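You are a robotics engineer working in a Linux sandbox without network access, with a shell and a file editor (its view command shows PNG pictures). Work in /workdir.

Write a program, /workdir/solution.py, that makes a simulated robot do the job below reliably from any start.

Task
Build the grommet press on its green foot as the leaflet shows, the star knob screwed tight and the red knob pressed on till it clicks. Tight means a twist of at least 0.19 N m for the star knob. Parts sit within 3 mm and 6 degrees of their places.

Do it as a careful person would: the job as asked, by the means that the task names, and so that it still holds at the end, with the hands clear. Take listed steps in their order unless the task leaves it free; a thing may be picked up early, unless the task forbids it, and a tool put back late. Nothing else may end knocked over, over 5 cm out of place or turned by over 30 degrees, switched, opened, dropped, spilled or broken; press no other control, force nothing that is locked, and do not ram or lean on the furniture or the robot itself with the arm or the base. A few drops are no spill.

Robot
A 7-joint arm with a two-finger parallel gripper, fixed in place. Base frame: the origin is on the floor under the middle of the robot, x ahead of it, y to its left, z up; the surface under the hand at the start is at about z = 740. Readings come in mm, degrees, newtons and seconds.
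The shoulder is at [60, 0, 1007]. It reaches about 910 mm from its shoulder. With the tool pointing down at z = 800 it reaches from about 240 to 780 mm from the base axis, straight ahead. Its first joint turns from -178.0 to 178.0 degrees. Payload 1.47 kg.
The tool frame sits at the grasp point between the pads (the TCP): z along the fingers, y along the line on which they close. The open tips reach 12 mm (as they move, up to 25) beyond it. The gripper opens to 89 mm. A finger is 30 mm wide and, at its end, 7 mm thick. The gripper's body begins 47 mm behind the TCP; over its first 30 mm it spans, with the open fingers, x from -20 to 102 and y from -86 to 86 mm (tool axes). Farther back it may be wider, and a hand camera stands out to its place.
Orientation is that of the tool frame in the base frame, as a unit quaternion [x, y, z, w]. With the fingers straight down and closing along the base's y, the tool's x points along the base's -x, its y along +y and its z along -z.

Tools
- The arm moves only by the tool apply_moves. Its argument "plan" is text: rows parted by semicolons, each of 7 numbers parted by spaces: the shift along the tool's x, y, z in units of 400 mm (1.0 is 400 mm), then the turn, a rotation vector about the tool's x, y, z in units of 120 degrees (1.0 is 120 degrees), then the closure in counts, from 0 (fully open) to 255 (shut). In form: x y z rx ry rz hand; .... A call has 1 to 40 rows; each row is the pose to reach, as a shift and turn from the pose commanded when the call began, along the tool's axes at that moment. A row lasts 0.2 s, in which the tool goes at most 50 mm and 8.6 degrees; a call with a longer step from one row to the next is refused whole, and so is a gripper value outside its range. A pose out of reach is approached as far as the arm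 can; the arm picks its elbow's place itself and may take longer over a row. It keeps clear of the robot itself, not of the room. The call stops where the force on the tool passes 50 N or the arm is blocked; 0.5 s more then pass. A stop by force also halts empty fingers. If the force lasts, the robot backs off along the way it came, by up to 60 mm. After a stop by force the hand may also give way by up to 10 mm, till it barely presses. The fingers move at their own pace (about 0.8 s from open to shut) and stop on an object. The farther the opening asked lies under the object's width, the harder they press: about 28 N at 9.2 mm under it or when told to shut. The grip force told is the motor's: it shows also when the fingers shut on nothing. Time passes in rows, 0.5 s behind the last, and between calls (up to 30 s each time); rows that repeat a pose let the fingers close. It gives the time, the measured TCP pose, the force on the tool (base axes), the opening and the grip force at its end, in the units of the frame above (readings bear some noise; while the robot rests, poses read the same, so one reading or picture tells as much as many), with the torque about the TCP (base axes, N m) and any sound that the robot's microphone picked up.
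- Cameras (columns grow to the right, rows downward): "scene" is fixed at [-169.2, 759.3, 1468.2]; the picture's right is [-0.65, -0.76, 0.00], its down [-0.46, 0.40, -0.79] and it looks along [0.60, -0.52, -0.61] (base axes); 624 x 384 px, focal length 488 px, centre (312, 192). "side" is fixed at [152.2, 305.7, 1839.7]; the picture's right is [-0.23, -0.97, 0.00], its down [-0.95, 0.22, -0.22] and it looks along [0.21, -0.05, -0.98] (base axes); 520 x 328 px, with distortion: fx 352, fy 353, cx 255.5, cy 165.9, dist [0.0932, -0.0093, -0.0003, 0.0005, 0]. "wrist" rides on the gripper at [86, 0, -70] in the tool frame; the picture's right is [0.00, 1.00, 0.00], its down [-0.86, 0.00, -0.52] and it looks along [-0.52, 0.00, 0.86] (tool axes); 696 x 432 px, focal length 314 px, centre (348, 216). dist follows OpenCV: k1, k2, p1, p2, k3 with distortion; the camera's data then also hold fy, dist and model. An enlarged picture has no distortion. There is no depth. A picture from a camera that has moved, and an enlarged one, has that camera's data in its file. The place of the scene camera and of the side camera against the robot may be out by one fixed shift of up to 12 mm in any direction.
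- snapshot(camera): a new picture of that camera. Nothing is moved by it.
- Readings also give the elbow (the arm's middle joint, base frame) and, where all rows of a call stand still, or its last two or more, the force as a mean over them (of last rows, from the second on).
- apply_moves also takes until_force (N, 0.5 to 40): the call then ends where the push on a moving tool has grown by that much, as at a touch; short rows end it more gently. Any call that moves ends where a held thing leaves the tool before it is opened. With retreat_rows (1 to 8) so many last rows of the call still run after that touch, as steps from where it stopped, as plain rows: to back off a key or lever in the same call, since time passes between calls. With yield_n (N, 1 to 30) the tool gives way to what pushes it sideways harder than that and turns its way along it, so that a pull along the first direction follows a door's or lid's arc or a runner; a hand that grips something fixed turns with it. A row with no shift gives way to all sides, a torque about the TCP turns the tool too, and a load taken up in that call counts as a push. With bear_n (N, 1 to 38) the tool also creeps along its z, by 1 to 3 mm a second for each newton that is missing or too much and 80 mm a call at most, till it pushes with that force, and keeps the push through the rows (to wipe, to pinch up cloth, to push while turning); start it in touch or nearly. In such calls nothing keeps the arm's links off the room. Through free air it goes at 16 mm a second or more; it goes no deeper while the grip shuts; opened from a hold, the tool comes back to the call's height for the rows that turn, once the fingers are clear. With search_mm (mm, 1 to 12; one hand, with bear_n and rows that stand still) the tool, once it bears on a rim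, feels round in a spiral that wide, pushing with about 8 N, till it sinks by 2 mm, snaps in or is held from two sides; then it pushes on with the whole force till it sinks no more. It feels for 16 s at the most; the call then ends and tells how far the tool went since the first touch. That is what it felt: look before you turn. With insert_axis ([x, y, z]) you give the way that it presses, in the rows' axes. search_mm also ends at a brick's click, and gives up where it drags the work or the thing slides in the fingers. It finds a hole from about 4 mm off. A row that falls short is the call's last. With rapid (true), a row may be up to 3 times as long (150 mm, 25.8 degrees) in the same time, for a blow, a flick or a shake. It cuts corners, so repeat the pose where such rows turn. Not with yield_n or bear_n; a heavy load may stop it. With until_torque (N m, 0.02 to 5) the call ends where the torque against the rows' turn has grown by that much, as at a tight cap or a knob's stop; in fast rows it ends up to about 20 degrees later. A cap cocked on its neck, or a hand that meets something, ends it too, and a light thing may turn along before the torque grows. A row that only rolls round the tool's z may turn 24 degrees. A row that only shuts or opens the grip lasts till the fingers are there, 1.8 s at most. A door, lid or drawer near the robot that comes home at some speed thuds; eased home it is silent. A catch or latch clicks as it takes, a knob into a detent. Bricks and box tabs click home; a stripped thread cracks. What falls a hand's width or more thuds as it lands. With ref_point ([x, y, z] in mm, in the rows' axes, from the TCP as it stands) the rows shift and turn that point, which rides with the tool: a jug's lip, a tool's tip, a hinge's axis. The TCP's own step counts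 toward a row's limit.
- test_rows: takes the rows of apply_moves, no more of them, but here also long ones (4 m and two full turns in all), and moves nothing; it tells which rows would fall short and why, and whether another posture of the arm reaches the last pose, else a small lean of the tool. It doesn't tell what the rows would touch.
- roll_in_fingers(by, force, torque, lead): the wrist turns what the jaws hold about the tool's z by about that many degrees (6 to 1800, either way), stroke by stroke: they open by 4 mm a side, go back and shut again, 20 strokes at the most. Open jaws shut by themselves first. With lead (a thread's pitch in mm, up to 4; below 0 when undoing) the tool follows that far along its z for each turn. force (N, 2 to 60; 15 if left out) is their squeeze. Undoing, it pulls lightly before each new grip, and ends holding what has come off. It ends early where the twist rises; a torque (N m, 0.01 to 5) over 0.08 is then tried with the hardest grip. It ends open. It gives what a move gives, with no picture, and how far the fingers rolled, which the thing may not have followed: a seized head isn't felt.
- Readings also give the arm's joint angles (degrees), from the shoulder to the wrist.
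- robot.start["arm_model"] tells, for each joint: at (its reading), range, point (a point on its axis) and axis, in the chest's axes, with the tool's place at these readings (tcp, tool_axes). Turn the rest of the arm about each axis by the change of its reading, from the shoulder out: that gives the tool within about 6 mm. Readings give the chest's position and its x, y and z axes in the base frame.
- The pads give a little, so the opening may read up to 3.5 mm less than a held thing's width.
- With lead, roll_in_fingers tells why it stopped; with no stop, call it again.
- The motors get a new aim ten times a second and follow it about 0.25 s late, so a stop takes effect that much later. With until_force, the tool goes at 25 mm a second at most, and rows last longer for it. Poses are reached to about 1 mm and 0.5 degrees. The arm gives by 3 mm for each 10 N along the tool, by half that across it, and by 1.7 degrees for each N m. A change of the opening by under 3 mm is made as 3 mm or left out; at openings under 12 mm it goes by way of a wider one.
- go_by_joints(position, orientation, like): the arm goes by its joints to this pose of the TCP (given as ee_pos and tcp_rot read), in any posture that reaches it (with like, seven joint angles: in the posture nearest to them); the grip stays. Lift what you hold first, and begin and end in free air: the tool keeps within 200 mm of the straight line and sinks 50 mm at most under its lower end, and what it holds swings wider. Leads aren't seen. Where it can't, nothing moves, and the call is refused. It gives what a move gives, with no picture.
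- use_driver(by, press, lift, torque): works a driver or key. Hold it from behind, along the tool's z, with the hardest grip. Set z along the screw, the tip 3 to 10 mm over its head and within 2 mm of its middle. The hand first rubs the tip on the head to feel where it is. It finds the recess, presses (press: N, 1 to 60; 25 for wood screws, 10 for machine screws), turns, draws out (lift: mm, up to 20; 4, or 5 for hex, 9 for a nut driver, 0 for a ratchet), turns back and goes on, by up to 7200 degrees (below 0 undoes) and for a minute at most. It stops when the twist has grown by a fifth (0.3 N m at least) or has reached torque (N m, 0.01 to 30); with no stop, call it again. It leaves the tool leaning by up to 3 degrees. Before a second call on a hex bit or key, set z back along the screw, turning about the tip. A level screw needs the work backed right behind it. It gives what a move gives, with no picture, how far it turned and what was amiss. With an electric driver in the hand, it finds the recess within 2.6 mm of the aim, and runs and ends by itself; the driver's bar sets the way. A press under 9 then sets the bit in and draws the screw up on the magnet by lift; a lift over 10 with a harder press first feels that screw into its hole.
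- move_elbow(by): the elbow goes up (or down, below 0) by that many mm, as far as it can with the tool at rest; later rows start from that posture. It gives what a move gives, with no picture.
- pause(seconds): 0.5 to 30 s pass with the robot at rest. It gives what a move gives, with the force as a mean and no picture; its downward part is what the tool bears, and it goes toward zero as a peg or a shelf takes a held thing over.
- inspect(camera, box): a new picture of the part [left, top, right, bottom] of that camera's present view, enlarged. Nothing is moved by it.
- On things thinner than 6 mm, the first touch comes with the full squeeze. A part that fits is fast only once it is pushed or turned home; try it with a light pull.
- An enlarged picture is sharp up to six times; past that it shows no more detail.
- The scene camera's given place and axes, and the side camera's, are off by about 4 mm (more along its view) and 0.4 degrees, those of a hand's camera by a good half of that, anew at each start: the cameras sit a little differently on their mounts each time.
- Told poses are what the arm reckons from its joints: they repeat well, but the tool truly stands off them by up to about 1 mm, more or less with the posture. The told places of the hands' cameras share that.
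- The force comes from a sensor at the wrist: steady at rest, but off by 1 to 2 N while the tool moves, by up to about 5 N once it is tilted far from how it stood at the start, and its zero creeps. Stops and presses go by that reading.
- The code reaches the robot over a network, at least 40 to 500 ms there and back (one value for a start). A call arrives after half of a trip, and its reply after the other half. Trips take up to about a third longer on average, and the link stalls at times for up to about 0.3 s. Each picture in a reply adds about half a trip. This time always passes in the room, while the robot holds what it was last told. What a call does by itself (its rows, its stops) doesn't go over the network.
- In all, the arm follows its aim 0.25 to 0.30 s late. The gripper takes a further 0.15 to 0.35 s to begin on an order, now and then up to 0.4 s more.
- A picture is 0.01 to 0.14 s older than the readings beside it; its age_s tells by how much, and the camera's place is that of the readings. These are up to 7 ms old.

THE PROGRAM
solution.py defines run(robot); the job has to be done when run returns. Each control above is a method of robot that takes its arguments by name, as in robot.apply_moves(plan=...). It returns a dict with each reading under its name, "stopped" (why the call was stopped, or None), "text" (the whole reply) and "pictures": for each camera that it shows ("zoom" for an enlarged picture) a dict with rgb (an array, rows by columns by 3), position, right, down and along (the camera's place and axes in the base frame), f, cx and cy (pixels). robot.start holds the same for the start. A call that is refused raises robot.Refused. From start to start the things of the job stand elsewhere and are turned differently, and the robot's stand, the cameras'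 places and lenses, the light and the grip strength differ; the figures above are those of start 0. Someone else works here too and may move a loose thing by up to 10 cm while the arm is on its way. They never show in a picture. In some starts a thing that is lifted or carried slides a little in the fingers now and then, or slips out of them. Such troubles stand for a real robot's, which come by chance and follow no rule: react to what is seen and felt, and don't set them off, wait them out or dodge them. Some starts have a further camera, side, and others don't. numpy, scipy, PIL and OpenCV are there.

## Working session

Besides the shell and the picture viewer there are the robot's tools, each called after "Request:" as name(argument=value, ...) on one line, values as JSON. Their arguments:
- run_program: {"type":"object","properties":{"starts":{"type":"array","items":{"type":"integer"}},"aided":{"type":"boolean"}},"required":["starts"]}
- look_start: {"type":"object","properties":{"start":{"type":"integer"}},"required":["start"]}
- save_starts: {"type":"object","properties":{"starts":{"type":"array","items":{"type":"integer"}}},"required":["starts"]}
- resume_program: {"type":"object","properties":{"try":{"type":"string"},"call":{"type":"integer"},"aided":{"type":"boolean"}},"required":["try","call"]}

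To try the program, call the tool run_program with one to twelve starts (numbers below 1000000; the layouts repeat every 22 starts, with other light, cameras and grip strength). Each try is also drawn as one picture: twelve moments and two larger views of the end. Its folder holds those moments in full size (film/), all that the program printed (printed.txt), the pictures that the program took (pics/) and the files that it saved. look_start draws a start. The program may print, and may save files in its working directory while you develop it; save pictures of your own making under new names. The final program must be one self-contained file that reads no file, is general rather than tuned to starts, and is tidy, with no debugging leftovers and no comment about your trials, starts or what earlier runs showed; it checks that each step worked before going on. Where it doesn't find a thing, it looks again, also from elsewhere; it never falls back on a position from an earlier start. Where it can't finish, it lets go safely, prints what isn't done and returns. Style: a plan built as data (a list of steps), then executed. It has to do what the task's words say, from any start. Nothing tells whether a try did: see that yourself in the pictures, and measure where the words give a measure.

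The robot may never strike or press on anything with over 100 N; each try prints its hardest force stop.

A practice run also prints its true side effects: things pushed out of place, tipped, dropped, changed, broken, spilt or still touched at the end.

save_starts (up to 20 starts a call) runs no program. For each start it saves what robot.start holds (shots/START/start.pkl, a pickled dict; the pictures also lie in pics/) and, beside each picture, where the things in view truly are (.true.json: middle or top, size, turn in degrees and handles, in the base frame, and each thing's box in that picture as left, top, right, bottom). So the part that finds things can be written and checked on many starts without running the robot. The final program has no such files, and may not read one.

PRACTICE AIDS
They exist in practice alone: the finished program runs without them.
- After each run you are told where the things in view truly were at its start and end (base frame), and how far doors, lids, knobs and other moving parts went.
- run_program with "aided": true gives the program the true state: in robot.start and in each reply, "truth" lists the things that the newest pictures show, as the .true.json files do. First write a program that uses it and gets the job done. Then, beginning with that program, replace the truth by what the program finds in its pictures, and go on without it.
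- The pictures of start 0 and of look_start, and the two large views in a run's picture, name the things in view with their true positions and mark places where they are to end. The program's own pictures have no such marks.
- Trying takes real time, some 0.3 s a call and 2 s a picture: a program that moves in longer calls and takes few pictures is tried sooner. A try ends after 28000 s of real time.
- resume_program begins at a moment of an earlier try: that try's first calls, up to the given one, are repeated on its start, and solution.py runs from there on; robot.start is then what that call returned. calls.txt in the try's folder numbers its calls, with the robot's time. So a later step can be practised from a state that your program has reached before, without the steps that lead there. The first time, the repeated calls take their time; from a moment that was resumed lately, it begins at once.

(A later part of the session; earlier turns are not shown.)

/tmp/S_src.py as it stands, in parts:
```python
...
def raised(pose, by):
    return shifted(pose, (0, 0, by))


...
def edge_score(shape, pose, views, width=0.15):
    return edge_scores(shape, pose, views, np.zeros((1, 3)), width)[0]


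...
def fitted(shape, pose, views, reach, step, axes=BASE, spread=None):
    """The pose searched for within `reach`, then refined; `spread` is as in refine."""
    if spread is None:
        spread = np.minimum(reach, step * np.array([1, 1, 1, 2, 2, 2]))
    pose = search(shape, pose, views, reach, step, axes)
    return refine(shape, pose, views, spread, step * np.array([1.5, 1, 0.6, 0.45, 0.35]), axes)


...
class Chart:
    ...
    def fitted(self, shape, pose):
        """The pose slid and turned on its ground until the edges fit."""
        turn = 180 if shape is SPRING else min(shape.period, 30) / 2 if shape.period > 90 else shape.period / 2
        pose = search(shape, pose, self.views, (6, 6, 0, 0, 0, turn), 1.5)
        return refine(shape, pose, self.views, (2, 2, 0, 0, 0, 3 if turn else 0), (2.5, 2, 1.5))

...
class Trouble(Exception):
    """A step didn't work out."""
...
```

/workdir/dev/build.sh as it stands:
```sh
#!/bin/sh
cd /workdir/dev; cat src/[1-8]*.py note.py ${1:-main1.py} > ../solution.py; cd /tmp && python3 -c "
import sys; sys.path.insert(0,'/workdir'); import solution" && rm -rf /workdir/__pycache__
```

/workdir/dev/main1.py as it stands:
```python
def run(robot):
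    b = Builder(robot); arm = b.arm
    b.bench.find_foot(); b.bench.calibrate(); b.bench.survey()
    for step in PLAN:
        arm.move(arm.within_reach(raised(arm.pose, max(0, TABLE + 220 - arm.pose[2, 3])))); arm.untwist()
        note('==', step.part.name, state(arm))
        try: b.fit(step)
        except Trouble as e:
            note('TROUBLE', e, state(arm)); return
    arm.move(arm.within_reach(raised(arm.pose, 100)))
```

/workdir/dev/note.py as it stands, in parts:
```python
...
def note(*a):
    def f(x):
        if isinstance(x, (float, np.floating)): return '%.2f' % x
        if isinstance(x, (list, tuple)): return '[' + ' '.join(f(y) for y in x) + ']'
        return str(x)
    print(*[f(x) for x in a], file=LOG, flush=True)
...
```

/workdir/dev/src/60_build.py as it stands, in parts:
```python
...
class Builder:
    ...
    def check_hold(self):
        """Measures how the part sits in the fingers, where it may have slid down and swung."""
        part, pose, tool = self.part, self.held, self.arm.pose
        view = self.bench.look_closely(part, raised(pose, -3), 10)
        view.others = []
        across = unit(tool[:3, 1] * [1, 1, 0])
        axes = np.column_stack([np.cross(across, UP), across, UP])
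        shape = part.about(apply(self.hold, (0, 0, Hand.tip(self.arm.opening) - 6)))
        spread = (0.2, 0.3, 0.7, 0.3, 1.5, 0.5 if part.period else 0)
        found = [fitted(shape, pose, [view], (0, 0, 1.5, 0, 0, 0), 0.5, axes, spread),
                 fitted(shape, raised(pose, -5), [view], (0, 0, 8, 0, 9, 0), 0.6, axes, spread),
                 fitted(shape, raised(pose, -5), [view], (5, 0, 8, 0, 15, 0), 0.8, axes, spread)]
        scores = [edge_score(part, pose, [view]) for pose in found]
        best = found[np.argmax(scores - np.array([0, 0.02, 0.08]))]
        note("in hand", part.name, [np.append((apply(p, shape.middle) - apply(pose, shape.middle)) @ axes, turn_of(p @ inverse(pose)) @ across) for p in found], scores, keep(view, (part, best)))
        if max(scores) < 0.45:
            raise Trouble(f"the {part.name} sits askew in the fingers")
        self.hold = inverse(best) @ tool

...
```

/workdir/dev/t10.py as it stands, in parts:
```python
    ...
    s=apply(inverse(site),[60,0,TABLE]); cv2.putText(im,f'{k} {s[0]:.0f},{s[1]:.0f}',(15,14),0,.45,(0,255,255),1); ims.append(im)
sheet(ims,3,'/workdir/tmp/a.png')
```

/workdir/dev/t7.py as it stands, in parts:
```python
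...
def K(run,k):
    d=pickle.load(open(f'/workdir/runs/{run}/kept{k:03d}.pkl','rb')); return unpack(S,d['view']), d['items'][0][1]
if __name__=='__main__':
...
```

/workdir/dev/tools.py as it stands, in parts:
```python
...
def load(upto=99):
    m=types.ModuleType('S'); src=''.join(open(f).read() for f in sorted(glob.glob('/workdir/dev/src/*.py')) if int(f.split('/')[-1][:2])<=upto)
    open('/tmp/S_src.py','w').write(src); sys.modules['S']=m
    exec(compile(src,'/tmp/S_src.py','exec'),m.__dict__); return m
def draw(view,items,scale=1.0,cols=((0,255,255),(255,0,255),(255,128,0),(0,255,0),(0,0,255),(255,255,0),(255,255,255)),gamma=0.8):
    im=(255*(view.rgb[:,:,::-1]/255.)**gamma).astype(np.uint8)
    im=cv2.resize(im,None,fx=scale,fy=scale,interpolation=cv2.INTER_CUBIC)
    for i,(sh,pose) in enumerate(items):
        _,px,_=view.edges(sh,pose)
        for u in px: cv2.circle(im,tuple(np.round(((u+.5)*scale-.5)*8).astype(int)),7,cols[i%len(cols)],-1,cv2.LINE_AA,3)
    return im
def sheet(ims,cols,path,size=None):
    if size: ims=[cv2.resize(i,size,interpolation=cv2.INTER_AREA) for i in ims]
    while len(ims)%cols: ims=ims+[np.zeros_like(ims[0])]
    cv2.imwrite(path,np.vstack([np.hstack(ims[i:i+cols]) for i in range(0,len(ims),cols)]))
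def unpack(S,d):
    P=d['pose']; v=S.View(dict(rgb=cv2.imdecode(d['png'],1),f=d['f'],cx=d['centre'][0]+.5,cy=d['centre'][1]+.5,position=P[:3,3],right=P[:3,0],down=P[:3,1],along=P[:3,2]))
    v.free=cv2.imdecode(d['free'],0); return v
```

```bash
cd /workdir/dev; cat > show.py <<'EOF'
from tools import *
S=load(50)
names={s.name:s for s in vars(S).values() if isinstance(s,S.Shape)}
ims=[]; todo=[]
for a in sys.argv[1:]:
    if '_start' in a: run=a
    else: todo.append((run,int(a)))
for run,k in todo:
    d=pickle.load(open(f'/workdir/runs/{run}/kept{k:03d}.pkl','rb')); v=unpack(S,d['view'])
    im=draw(v,[(names[n],p) for n,p in d['items']]); cv2.putText(im,f'{run[4:]} k{k}',(5,25),0,0.8,(0,255,255),2); ims.append(im)
n=len(ims); sheet(ims,1 if n<2 else 2 if n<=6 else 3 if n<=12 else 4,'/workdir/tmp/a.png',None if n<=6 else (464,288) if n<=12 else (348,216))
EOF
python3 show.py 014_start8 12 14 014_start2 12 14 014_start10 17 13
```

```text
(no output)
```

View /workdir/tmp/a.png

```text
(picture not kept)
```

```bash
cd /workdir/dev; python3 show.py 014_start10 17 16 014_start9 17 16 014_start8 17 014_start2 17; grep -A4 "== star" ../runs/014_start10/log.txt | cut -c1-200
```

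```text
== star knob t=154 at [618.7 129.9 960.9] F [ 0.  -0.3  0. ] T [0.05 0.01 0.  ] op 34.3 gf 0 j [ 10  20   4  92  -2  68 -76]
grasp star knob 26.49 roll -5.67 lean 0.00 0.00 hold [ 0.    0.   30.62] opening 54.50 slack 227.09
measure star knob [476.93 -22.77 740.16] 52.33 moved [ 0.63 -0.58  0.16] score 0.77 k15
measure star knob [477.03 -22.95 740.25] 52.33 moved [ 0.1  -0.18  0.09] score 0.70 k16
width 35.90 miss [ 0.03 -0.35 -0.13] [-0.02 -0.23  0.13] t=166 at [477.1 -22.6 771. ] F [-0.03 -0.05 -0.3 ] T [0.02 0.   0.01] op 35.9 gf 27 j [  4  12  -6 140   3  29   3]
```

View /workdir/tmp/a.png

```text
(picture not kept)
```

```bash
cd /workdir/dev; python3 - <<'EOF'
p='src/60_build.py'; s=open(p).read()
a=s.index('        spread = (0.2, 0.3, 0.7'); b=s.index('        note("in hand"')
s=s[:a]+'''        spread = (0.4, 0.4, 0.7, 0.2, 0.5, 0.5 if part.period else 0)
        found = [fitted(shape, pose, [view], (0, 0.5, 1.5, 0, 0, 0), 0.5, axes, spread),
                 fitted(shape, raised(pose, -6), [view], (0, 0.5, 7, 0, 0, 0), 0.5, axes, spread),
                 fitted(shape, raised(pose, -5), [view], (5, 0, 8, 0, 15, 0), 0.8, axes, spread)]
        scores = [edge_score(part, pose, [view]) for pose in found]
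        best = found[np.argmax(scores - np.array([0, 0.03, 0.15]))]
'''+s[b:]
s=s.replace('''        if max(scores) < 0.45:
            raise Trouble(f"the {part.name} sits askew''','''        if max(scores) < 0.35:
            raise Trouble(f"the {part.name} sits askew''')
open(p,'w').write(s)
EOF
./build.sh main1.py
```

```text
(no output)
```

Request:
run_program(starts=[2,8,9], aided=true)

```text
start 2: the program ran to its end; ended at 470 s after 167 calls; force stops 0; side effects: none; picture: runs/015_start2/film.png
truly, at the start (base frame, mm): brass die middle [612.0, -132.0, 776.0], turned -110.0 degrees; square riser middle [294.0, -248.0, 772.0], turned -59.0 degrees; press head middle [453.0, -375.0, 759.0], turned 39.0 degrees; return spring middle [546.0, -17.0, 755.0], turned 91.0 degrees; steel ram middle [633.0, -75.0, 796.0], turned -110.0 degrees; star knob middle [269.0, -425.0, 752.0], turned -74.0 degrees; palm knob middle [589.0, -230.0, 757.0], turned -171.0 degrees; leaflet middle [658.0, -373.0, 873.0], turned -135.0 degrees; light switch rocker middle [767.0, -413.0, 1193.0], turned to 7.0 degrees (shut -7.0, open 7.0)
truly, at the end (base frame, mm): brass die middle [524.0, -212.0, 772.0], turned -136.0 degrees; square riser middle [467.0, -269.0, 788.0], turned -44.0 degrees; press head middle [495.0, -241.0, 839.0], turned -136.0 degrees; return spring middle [524.0, -213.0, 868.0], turned 85.0 degrees; steel ram middle [524.0, -213.0, 852.0], turned 165.0 degrees; star knob middle [467.0, -269.0, 866.0], turned -12.0 degrees; palm knob middle [524.0, -212.0, 906.0], turned 41.0 degrees; leaflet middle [658.0, -373.0, 873.0], turned -135.0 degrees; die holder middle [623.0, -103.0, 758.0], turned -110.0 degrees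; light switch rocker middle [767.0, -413.0, 1193.0], turned to 7.0 degrees (shut -7.0, open 7.0)
truly, parts that move: light switch rocker turns from -7 (shut) to 7 (open) degrees: 7 at the start, 7 to 7 on the way, 7 at the end

start 8: the program ran to its end; ended at 507 s after 161 calls; force stops 0; side effects: gp spring is still touched; gp palm is still touched; picture: runs/015_start8/film.png
truly, at the start (base frame, mm): brass die middle [549.0, 282.0, 776.0], turned -113.0 degrees; square riser middle [516.0, -284.0, 772.0], turned 18.0 degrees; press head middle [518.0, -100.0, 759.0], turned -1.0 degrees; return spring middle [461.0, 206.0, 755.0], turned -161.0 degrees; steel ram middle [572.0, 338.0, 796.0], turned -113.0 degrees; star knob middle [462.0, -198.0, 752.0], turned -27.0 degrees; palm knob middle [389.0, 173.0, 756.0], turned -28.0 degrees; die holder middle [561.0, 310.0, 758.0], turned -113.0 degrees
truly, at the end (base frame, mm): brass die middle [520.0, 120.0, 772.0], turned -89.0 degrees; square riser middle [520.0, 40.0, 788.0], turned 91.0 degrees; press head middle [519.0, 80.0, 840.0], turned -88.0 degrees; return spring middle [515.0, 120.0, 889.0], turned 123.0 degrees; steel ram middle [517.0, 120.0, 873.0], turned -89.0 degrees; star knob middle [520.0, 40.0, 866.0], turned 31.0 degrees; palm knob middle [516.0, 120.0, 927.0], turned -43.0 degrees; leaflet middle [729.0, 130.0, 873.0], turned -89.0 degrees; die holder middle [560.0, 310.0, 758.0], turned -113.0 degrees; light switch rocker middle [835.0, 150.0, 1193.0], turned to 7.0 degrees (shut -7.0, open 7.0)
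truly, parts that move: light switch rocker turns from -7 (shut) to 7 (open) degrees: 7 at the start, 7 to 7 on the way, 7 at the end

start 9: the program ran to its end; ended at 365 s after 105 calls; force stops 0; side effects: none; picture: runs/015_start9/film.png
truly, at the start (base frame, mm): brass die middle [636.0, 271.0, 776.0], turned -63.0 degrees; square riser middle [479.0, 8.0, 772.0], turned 119.0 degrees; press head middle [623.0, -148.0, 759.0], turned -142.0 degrees; return spring middle [493.0, 265.0, 755.0], turned -71.0 degrees; steel ram middle [609.0, 325.0, 796.0], turned -63.0 degrees; star knob middle [517.0, -128.0, 752.0], turned -125.0 degrees; palm knob middle [460.0, 103.0, 756.0], turned -125.0 degrees
truly, at the end (base frame, mm): brass die middle [570.0, 170.0, 772.0], turned 30.0 degrees; square riser middle [570.0, 90.0, 788.0], turned -180.0 degrees; press head middle [570.0, 130.0, 839.0], turned -90.0 degrees; return spring middle [536.0, 336.0, 755.0], turned -75.0 degrees; steel ram middle [609.0, 325.0, 796.0], turned -63.0 degrees; star knob middle [570.0, 90.0, 866.0], turned -89.0 degrees; palm knob middle [460.0, 103.0, 756.0], turned -125.0 degrees; die holder middle [623.0, 298.0, 758.0], turned -63.0 degrees; leaflet middle [794.0, 180.0, 873.0], turned -90.0 degrees
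```

```bash
cd /workdir; for s in 2 8 9; do echo "--- $s"; sed -n '/^screw/,$p' runs/015_start$s/log.txt | cut -c1-330; done
```

```text
--- 2
screw t=253 at [ 465.8 -268.8  890.4] F [-0.16  0.52  0.04] T [-0.06 -0.03  0.  ] op 54.4 gf 0 j [-15   9 -19 119   4  53 149] {'stopped': None, 'fingers rolled': 1070.0, 'strokes': 7}
screw t=319 at [ 466.4 -268.7  886.6] F [-0.17  0.17 -0.21] T [-0.02  0.01  0.  ] op 54.4 gf 0 j [ -7  10 -27 120   6  52 158] {'stopped': None, 'fingers rolled': 910.0, 'strokes': 6}
screw t=344 at [ 467.  -268.4  886.3] F [ 0.13  0.29 -0.31] T [-0.01  0.    0.  ] op 54.4 gf 0 j [-12   9 -23 121   6  51  95] {'stopped': 'the twist at the wrist rose to the torque asked for', 'fingers rolled': 134.0, 'strokes': 3}
seated star knob [0.01 0.04 0.46] [-0.01  0.    2.01] 0.68 k19
== spring t=350 at [ 467.1 -267.9  960.1] F [-0.3  0.1  0.2] T [-0.01 -0.04 -0.01] op 48.3 gf 0 j [-11   4 -23 114   3  62  97]
grasp spring 26.32 roll -4.78 lean 0.00 0.49 hold [-0.    0.   33.57] opening 38.60 slack 237.92
measure spring [545.9  -16.95 740.01] 120.06 moved [-0.5  -0.95  0.01] score 0.71 k20
measure spring [545.78 -17.11 740.11] 119.92 moved [-0.12 -0.16  0.1 ] score 0.71 k21
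width 20.70 miss [-0.08  0.    0.28] [ 0.   -0.   -0.12] t=364 at [545.7 -17.1 773.4] F [ 0.05 -0.08 -0.18] T [0.01 0.02 0.  ] op 20.7 gf 28 j [  2  21  -4 125   2  34   3]
in hand spring [[-0.08 -0.11  0.09 -0.1 ] [-0.08 -0.11  0.09 -0.1 ] [  3.17  -0.01  -2.56 -11.32]] [0.77 0.77 0.63] k22
target head [-0.71 -0.11  0.22] -0.00 0.65 k23
over [-0.05 -0.12  9.6 ] t=373 at [ 524.1 -211.8  895.4] F [-0.3  0.2 -0.1] T [-0.03 -0.04  0.  ] op 20.7 gf 28 j [-11  13 -14 114   3  54  -5]
inserted [-0.51 -0.35  0.89] [ 0.03  0.13 -0.28] t=374 at [ 524.2 -212.2  886.7] F [0.  0.  0.3] T [ 0.   -0.03  0.  ] op 20.7 gf 28 j [-11  13 -14 115   3  52  -5] stopped in row 3: the force on the tool  None
seated spring [-0.95 -0.55 -0.43] [  -0.01    0.01 -159.94] 0.79 k24
== ram t=380 at [ 523.3 -211.8  960.2] F [-0.3  0.1 -0.2] T [-0.02 -0.05  0.  ] op 32.6 gf 0 j [-11   8 -14 108   2  64  -4]
grasp ram 16.19 roll 2.20 lean 0.00 0.49 hold [ 0.    0.   98.25] opening 42 slack 139.60
measure ram [634.   -75.47 745.  ] -110.22 moved [ 0.48 -0.67  0.  ] score 0.77 k25
measure ram [634.21 -75.52 744.93] -110.22 moved [ 0.21 -0.05 -0.07] score 0.78 k26
width 23.50 miss [-0.09  0.19  0.08] [ 0.22 -0.12  0.17] t=394 at [634.1 -75.7 843.1] F [-0.17 -0.07 -0.25] T [ 0.01 -0.01  0.  ] op 23.5 gf 28 j [ -3  29  -6 100   4  52  -4]
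in hand ram [[ 0.1  -0.65  0.32 -0.14] [ 0.1  -0.65  0.32 -0.14] [ 1.52 -0.47 -0.44 -1.21]] [0.75 0.75 0.79] k27
target head [-0.39 -0.06  0.05] 0.12 0.60 k28
over [ 0.51 -0.37 87.71] t=404 at [ 524.4 -211.   986. ] F [-0.3 -0.1 -1.4] T [ 0.02 -0.04  0.  ] op 23.5 gf 28 j [ -5   8 -20 105   2  68  64]
inserted [-0.15  0.55  0.9 ] [ 0.05 -0.12  0.35] t=409 at [ 523.9 -212.2  899.2] F [-0.4  0.3  0.2] T [-0.02  0.    0.  ] op 23.5 gf 27 j [ -6  12 -20 114   5  55  62] stopped in row 19: the force on the tool None
seated ram [ 0.13 -0.03  1.12] [-0.02  0.04 -0.  ] 0.78 k29
== red knob t=415 at [ 522.6 -211.6  960.4] F [-0.3  0.1 -0.4] T [-0.02 -0.05 -0.01] op 35.7 gf 0 j [ -5   8 -20 108   3  64  63]
grasp red knob 10.16 roll 146.02 lean 10.00 9.83 hold [ 3.67  0.   41.83] opening 62 slack 107.92
measure red knob [ 589.68 -230.53  740.05] 0.00 moved [-0.   -0.81  0.05] score 0.76 k30
measure red knob [ 589.57 -230.64  740.01] 0.00 moved [-0.11 -0.11 -0.04] score 0.70 k31
width 43.20 miss [-0.    0.58 -1.08] [-0.19  0.04  0.27] t=437 at [ 592.  -233.7  782.9] F [ 0.01  0.28 -0.3 ] T [-0.03 -0.03  0.  ] op 43.2 gf 27 j [ -30   40    6   90    2   58 -147]
in hand red knob [[ 0.   -0.5  -0.54  0.08] [ 0.   -0.5  -0.54  0.08] [-1.57 -0.25  2.15  2.84]] [0.74 0.74 0.87] k32
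target ram [-0.15  0.21  0.03] 0.00 0.65 k33
over [ 0.05 -0.08 19.78] t=451 at [ 520.6 -209.7  952.3] F [-0.3  0.  -0.3] T [ 0.01 -0.05  0.01] op 43.2 gf 28 j [-18   1  -6 121  -2  48   7]
inserted [ 0.01 -0.67  0.37] [-0.28  0.05 -0.21] t=453 at [ 520.3 -209.4  932.9] F [-0.6  0.2  0.4] T [ 0.   -0.01  0.01] op 43.2 gf 28 j [-18   2  -6 123  -1  45   7] stopped in row 5: the force on the tool  None
click 15 0.70 t=454 at [ 521.9 -210.3  933.2] F [-0.2 -0.1  1.2] T [ 0.   -0.03  0.  ] op 43.2 gf 28 j [-18   2  -6 123  -1  45   6] {'stopped': "stopped in row 4: the force on the tool changed by as much as was asked; the commanded pose now lies on the row's line, as far along as the tool got", 'stopped in row 4': "the force on
click 25 0.52 t=456 at [ 522.1 -210.4  933. ] F [-0.8  0.1  2.5] T [-0.03 -0.07  0.  ] op 43.2 gf 28 j [-18   2  -7 123  -2  44   6] {'stopped': "stopped in row 6: the force on the tool changed by as much as was asked; the commanded pose now lies on the row's line, as far along as the tool got", 'stopped in row 6': "the force on
click 32 -16.51 t=459 at [ 524.7 -211.8  915.9] F [-3.4 -0.3 31.5] T [-0.13 -0.07 -0.01] op 42.2 gf 26 j [-17   4  -7 125  -1  40   7] {'stopped': None, 'heard': 'snap'}
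click 39 -53.41 t=461 at [ 516.6 -207.   879.2] F [ 0.  -0.3 14.4] T [-0.1  -0.04 -0.01] op 38.1 gf 24 j [-18   7  -7 126  -1  38   7] {'stopped': None}
back -12.99 t=464 at [ 517.6 -208.1  919.6] F [-1.8 -0.3 -1.8] T [-0.03  0.1  -0.02] op 38.4 gf 24 j [-17   4  -7 123  -1  44   6] {'stopped': None}
seated red knob [-0.59  0.94  0.19] [-0.04 -0.05  0.  ] 0.88 k34
--- 8
screw t=285 at [519.9  40.8 891.6] F [-0.09 -1.05  0.43] T [ 0.07  0.01 -0.01] op 54.4 gf 0 j [  8   4  -2 126   0  50 155] {'stopped': None, 'fingers rolled': 1080.0, 'strokes': 7}
screw t=351 at [519.1  39.7 888.3] F [ 0.08 -0.16  0.12] T [ 0.04 -0.01  0.  ] op 54.4 gf 0 j [  7   4  -2 126   0  51 155] {'stopped': None, 'fingers rolled': 900.0, 'strokes': 6}
screw t=378 at [519.8  40.1 887.5] F [-0.1  -0.04 -0.08] T [ 0.04 -0.02  0.  ] op 54.4 gf 0 j [  5   5  -1 125   1  51  94] {'stopped': 'the twist at the wrist rose to the torque asked for', 'fingers rolled': 131.0, 'strokes': 3}
seated star knob [-0.03  0.06  0.05] [ 0.   -0.03  0.3 ] 0.60 k19
== spring t=384 at [519.9  40.  960.1] F [ 0.2 -0.3  0. ] T [0.06 0.02 0.  ] op 48.4 gf 0 j [  5   0  -1 119   1  63  94]
grasp spring 26.13 roll 62.99 lean 0.00 0.28 hold [ 0.    0.   33.51] opening 38.60 slack 259.41
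measure spring [460.41 205.47 739.97] -179.46 moved [ 1.61 -1.81 -0.03] score 0.64 k20
measure spring [460.44 205.72 739.96] 177.31 moved [ 0.03  0.25 -0.01] score 0.63 k21
width 20.00 miss [-0.42  0.25 -0.33] [ 0.   -0.32  0.28] t=404 at [460.7 205.3 773.8] F [-0.04 -0.18  0.16] T [ 0.04 -0.01  0.  ] op 20.0 gf 28 j [ 18  16   9 133  -5  31 -59]
in hand spring [[ 0.04 -0.52  0.67  0.08] [ 0.04 -0.52  0.67  0.08] [  2.47  -0.03   1.58 -15.1 ]] [0.68 0.68 0.55] k22
target head [-0.26 -0.66  0.16] -0.14 0.50 k23
over [-0.44  0.27 10.73] t=415 at [518.4 119.3 896.2] F [ 0.  -0.5  0. ] T [ 0.07 -0.02 -0.01] op 20.0 gf 28 j [ 11   6   4 122  -1  52  -2]
inserted [-0.17 -0.78  1.43] [-0.    0.12  0.04] t=417 at [519.5 119.6 886.9] F [ 0.  -0.1  0.6] T [ 0.02 -0.04 -0.01] op 20.0 gf 28 j [ 11   7   4 122  -1  51  -3] stopped in row 3: the force on the tool  None
seated spring [-0.58  0.75 -1.03] [  0.     0.02 -79.98] 0.72 k24
== ram t=424 at [519.  119.5 959.9] F [-0.1 -0.3  0.2] T [ 0.04 -0.02  0.01] op 33.2 gf 0 j [ 11   2   4 116   0  63  -3]
grasp ram 16.45 roll 3.68 lean 0.00 0.28 hold [ 0.   -0.   98.25] opening 42 slack 106.55
measure ram [571.64 337.36 744.93] -112.89 moved [ 0.99  0.19 -0.07] score 0.60 k25
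measure ram [571.74 337.41 744.83] -112.89 moved [ 0.1   0.05 -0.09] score 0.67 k26
width 23.60 miss [ 1.04  0.05 -0.12] [0.25 0.33 0.28] t=441 at [572.6 338.  843.2] F [-0.03 -0.2   0.24] T [ 0.05  0.01 -0.01] op 23.6 gf 28 j [24 35 11 89 -8 56  1]
in hand ram [[-0.05 -0.45 -0.08 -0.05] [-0.05 -0.45 -0.08 -0.05] [ 1.58 -0.19 -1.06 -1.29]] [0.63 0.63 0.63] k27
target head [ 0.06 -0.26  0.03] -0.04 0.38 k28
over [ 0.03  0.22 86.72] t=453 at [520.1 121.9 985.3] F [ 0.  -0.3 -1. ] T [0.05 0.01 0.  ] op 23.6 gf 28 j [  6   0   9 114   0  66 -45]
inserted [-0.3  -0.24  1.03] [-0.34  0.08 -0.02] t=458 at [520.4 121.6 899.6] F [-2.4 -1.   7.4] T [-0.02  0.12 -0.02] op 23.6 gf 28 j [  6   6   9 122  -1  53 -44]  None
seated ram [ 0.73 -0.59 -0.89] [-0.07  0.01  0.  ] 0.72 k29
== red knob t=466 at [519.9 121.3 960. ] F [ 0.   0.  -0.1] T [ 0.   -0.01 -0.01] op 35.6 gf 0 j [  6   2   9 116   0  62 -45]
grasp red knob 26.45 roll 2.17 lean 0.00 0.29 hold [ 0.   -0.   32.69] opening 62 slack 180.57
measure red knob [388.29 172.72 740.13] 0.00 moved [ 0.6  -0.4   0.13] score 0.79 k30
measure red knob [388.18 172.75 740.23] 0.00 moved [-0.11  0.02  0.1 ] score 0.63 k31
width 43.60 miss [ 0.76 -0.08 -0.27] [0.   0.   0.34] t=481 at [388.8 173.2 773.2] F [-0.28 -0.47  1.82] T [0.07 0.03 0.  ] op 43.6 gf 28 j [ 10   5  18 149  -4  26   1]
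in hand red knob [[-0.03 -0.31 -0.49 -0.  ] [-0.03 -0.31 -0.49 -0.  ] [-1.57 -0.02  1.44  0.04]] [0.45 0.45 0.62] k32
target ram [-0.18  0.35  0.03] 0.00 0.55 k33
over [-0.11 -0.34 20.08] t=493 at [517.7 120.2 938.4] F [ 0.  -0.4  0.1] T [ 0.07 -0.01 -0.02] op 43.6 gf 28 j [  4   3  11 119  -1  59   0]
inserted [0.66 0.17 5.39] [-0.08 -0.35  0.04] t=495 at [518.3 120.4 923.7] F [ 0.9 -0.5  0.9] T [ 0.05 -0.03  0.01] op 43.6 gf 28 j [  4   4  11 120  -2  56   1] stopped in row 5: the force on the tool  None
click 15 5.58 t=497 at [519.2 120.5 923.9] F [0.3 0.2 1.7] T [ 0.09 -0.04 -0.01] op 43.6 gf 29 j [  4   4  11 120  -1  56   1] {'stopped': "stopped in row 4: the force on the tool changed by as much as was asked; the commanded pose now lies on the row's line, as far along as the tool got", 'stopped in row 4': "the force on the t
click 25 4.20 t=499 at [520.8 121.  922.5] F [-1.4 -0.5  2.7] T [ 0.09 -0.02 -0.02] op 43.6 gf 28 j [  4   4  11 121  -2  55   1] {'stopped': "stopped in row 6: the force on the tool changed by as much as was asked; the commanded pose now lies on the row's line, as far along as the tool got", 'heard': 'snap', 'stopped in row 6':
click 32 -14.08 t=502 at [525.5 122.1 904.2] F [-2.3 -1.8 30.9] T [ 0.03  0.08 -0.02] op 44.4 gf 28 j [  4   5  11 122  -2  51   1] {'stopped': None}
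click 39 -38.32 t=504 at [517.9 120.7 880. ] F [-0.1  0.2 25.7] T [-0.07 -0.07  0.01] op 35.2 gf 24 j [  4   7  11 124  -2  50   1] {'stopped': None}
TROUBLE the arm didn't reach its pose t=507 at [512.6 119.  902.3] F [ 2.2  1.7 -2.5] T [ 0.11 -0.09 -0.01] op 35.2 gf 24 j [  4   5  11 122  -1  54   1]
--- 9
screw t=258 at [570.1  89.7 891. ] F [ 0.19  0.04 -0.04] T [0.   0.04 0.01] op 54.4 gf 0 j [ 21  14 -12 112   4  55 157] {'stopped': None, 'fingers rolled': 1080.0, 'strokes': 7}
screw t=325 at [570.5  90.2 887.8] F [-0.02 -0.13  0.11] T [ 0.04  0.04 -0.01] op 54.4 gf 0 j [ 22  15 -12 112   4  54 158] {'stopped': None, 'fingers rolled': 900.0, 'strokes': 6}
screw t=352 at [570.3  89.9 887.6] F [0.26 0.09 0.16] T [0.01 0.07 0.  ] op 54.4 gf 0 j [ 15  14  -6 113   2  53  97] {'stopped': 'the twist at the wrist rose to the torque asked for', 'fingers rolled': 131.0, 'strokes': 3}
seated star knob [-0.04  0.05  0.08] [-0.02 -0.03  0.73] 0.66 k19
== spring t=357 at [570.4  89.9 960.5] F [ 0.3 -0.1  0.1] T [0.01 0.04 0.  ] op 48.5 gf 0 j [ 15  10  -6 106   2  64  98]
grasp spring 26.36 roll 21.89 lean 0.00 0.24 hold [ 0.    0.   33.51] opening 38.60 slack 217.70
measure spring [482.55 267.5  740.  ] -133.41 moved [-9.79  2.82 -0.  ] score 0.05 k20
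TROUBLE the spring isn't where it was seen t=365 at [492.2 264.6 816. ] F [ 0.45 -0.01  0.  ] T [0.02 0.06 0.  ] op 38.5 gf 0 j [ 20  20  12 119  -6  42 -18]
```

View /workdir/runs/015_start8/film.png

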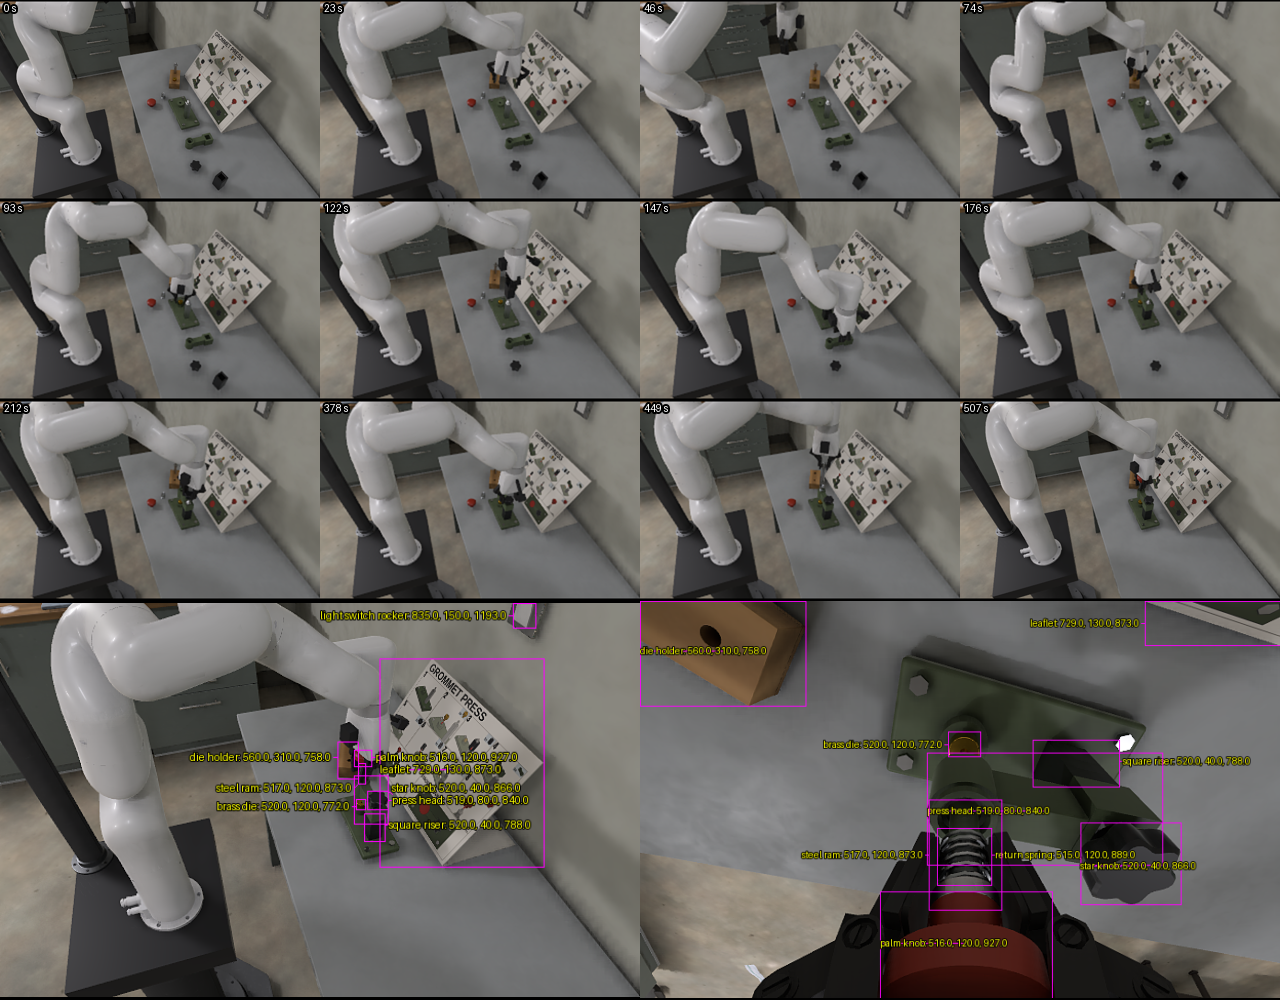

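```bash
cd /workdir/dev
cat > t11.py <<'EOF'
from tools import *
S=load(50); from S import *
np.set_printoptions(precision=1,suppress=True,linewidth=150)
RUNS=['011_start2','011_start8','011_start9','012_start25','012_start4','012_start5','012_start28','012_start7']
def D(r): return pickle.load(open(f'/workdir/runs/{r}/drops.pkl','rb'))
if __name__=='__main__':
    for r in RUNS:
        d=D(r); print(r,{n:(t['tilt'] if 'tilt' in t else None,int(t['centre'][2])) for n,t in d['truth'].items() if t})
    d=D(sys.argv[1]); sheet([unpack(S,v).rgb[:,:,::-1] for v in d['views']],2,'/workdir/tmp/a.png')
    ims=[unpack(S,v).rgb[:,:,::-1] for r in RUNS[:3] for n,vs in D(r)['close'].items() for v in vs]
    sheet(ims,6,'/workdir/tmp/b.png',(232,144))
EOF
python3 t11.py 011_start8
```

```text
011_start2 {'die': (180, 754), 'riser': (0, 772), 'head': (0, 19), 'star knob': (180, 752), 'spring': (0, 755), 'ram': (86, 750), 'red knob': (180, 756)}
011_start8 {'die': (65, 750), 'riser': (0, 772), 'head': (0, 759), 'star knob': (180, 752), 'spring': (180, 755), 'ram': (0, 791), 'red knob': (180, 756)}
011_start9 {'die': (65, 750), 'riser': (0, 772), 'head': (0, 759), 'star knob': (180, 752), 'spring': (90, 750), 'ram': (0, 791), 'red knob': (180, 756)}
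012_start25 {'die': (65, 750), 'riser': (90, 756), 'head': (0, 759), 'star knob': (180, 752), 'spring': (90, 750), 'ram': (0, 791), 'red knob': (180, 756)}
012_start4 {'die': (65, 750), 'riser': (0, 772), 'head': (90, 758), 'star knob': (50, 756), 'spring': (90, 750), 'ram': (0, 791), 'red knob': (0, 756)}
012_start5 {'die': (180, 755), 'riser': (90, 756), 'head': (0, 759), 'star knob': (0, 752), 'spring': (90, 750), 'ram': (0, 791), 'red knob': (180, 756)}
012_start28 {'die': (91, 751), 'riser': (0, 772), 'head': (0, 759), 'star knob': (180, 752), 'spring': (90, 750), 'ram': (86, 750), 'red knob': (180, 756)}
012_start7 {'die': (159, 754), 'riser': (90, 756), 'head': (0, 759), 'star knob': (180, 752), 'spring': (180, 755), 'ram': (86, 750), 'red knob': (90, 22)}
```

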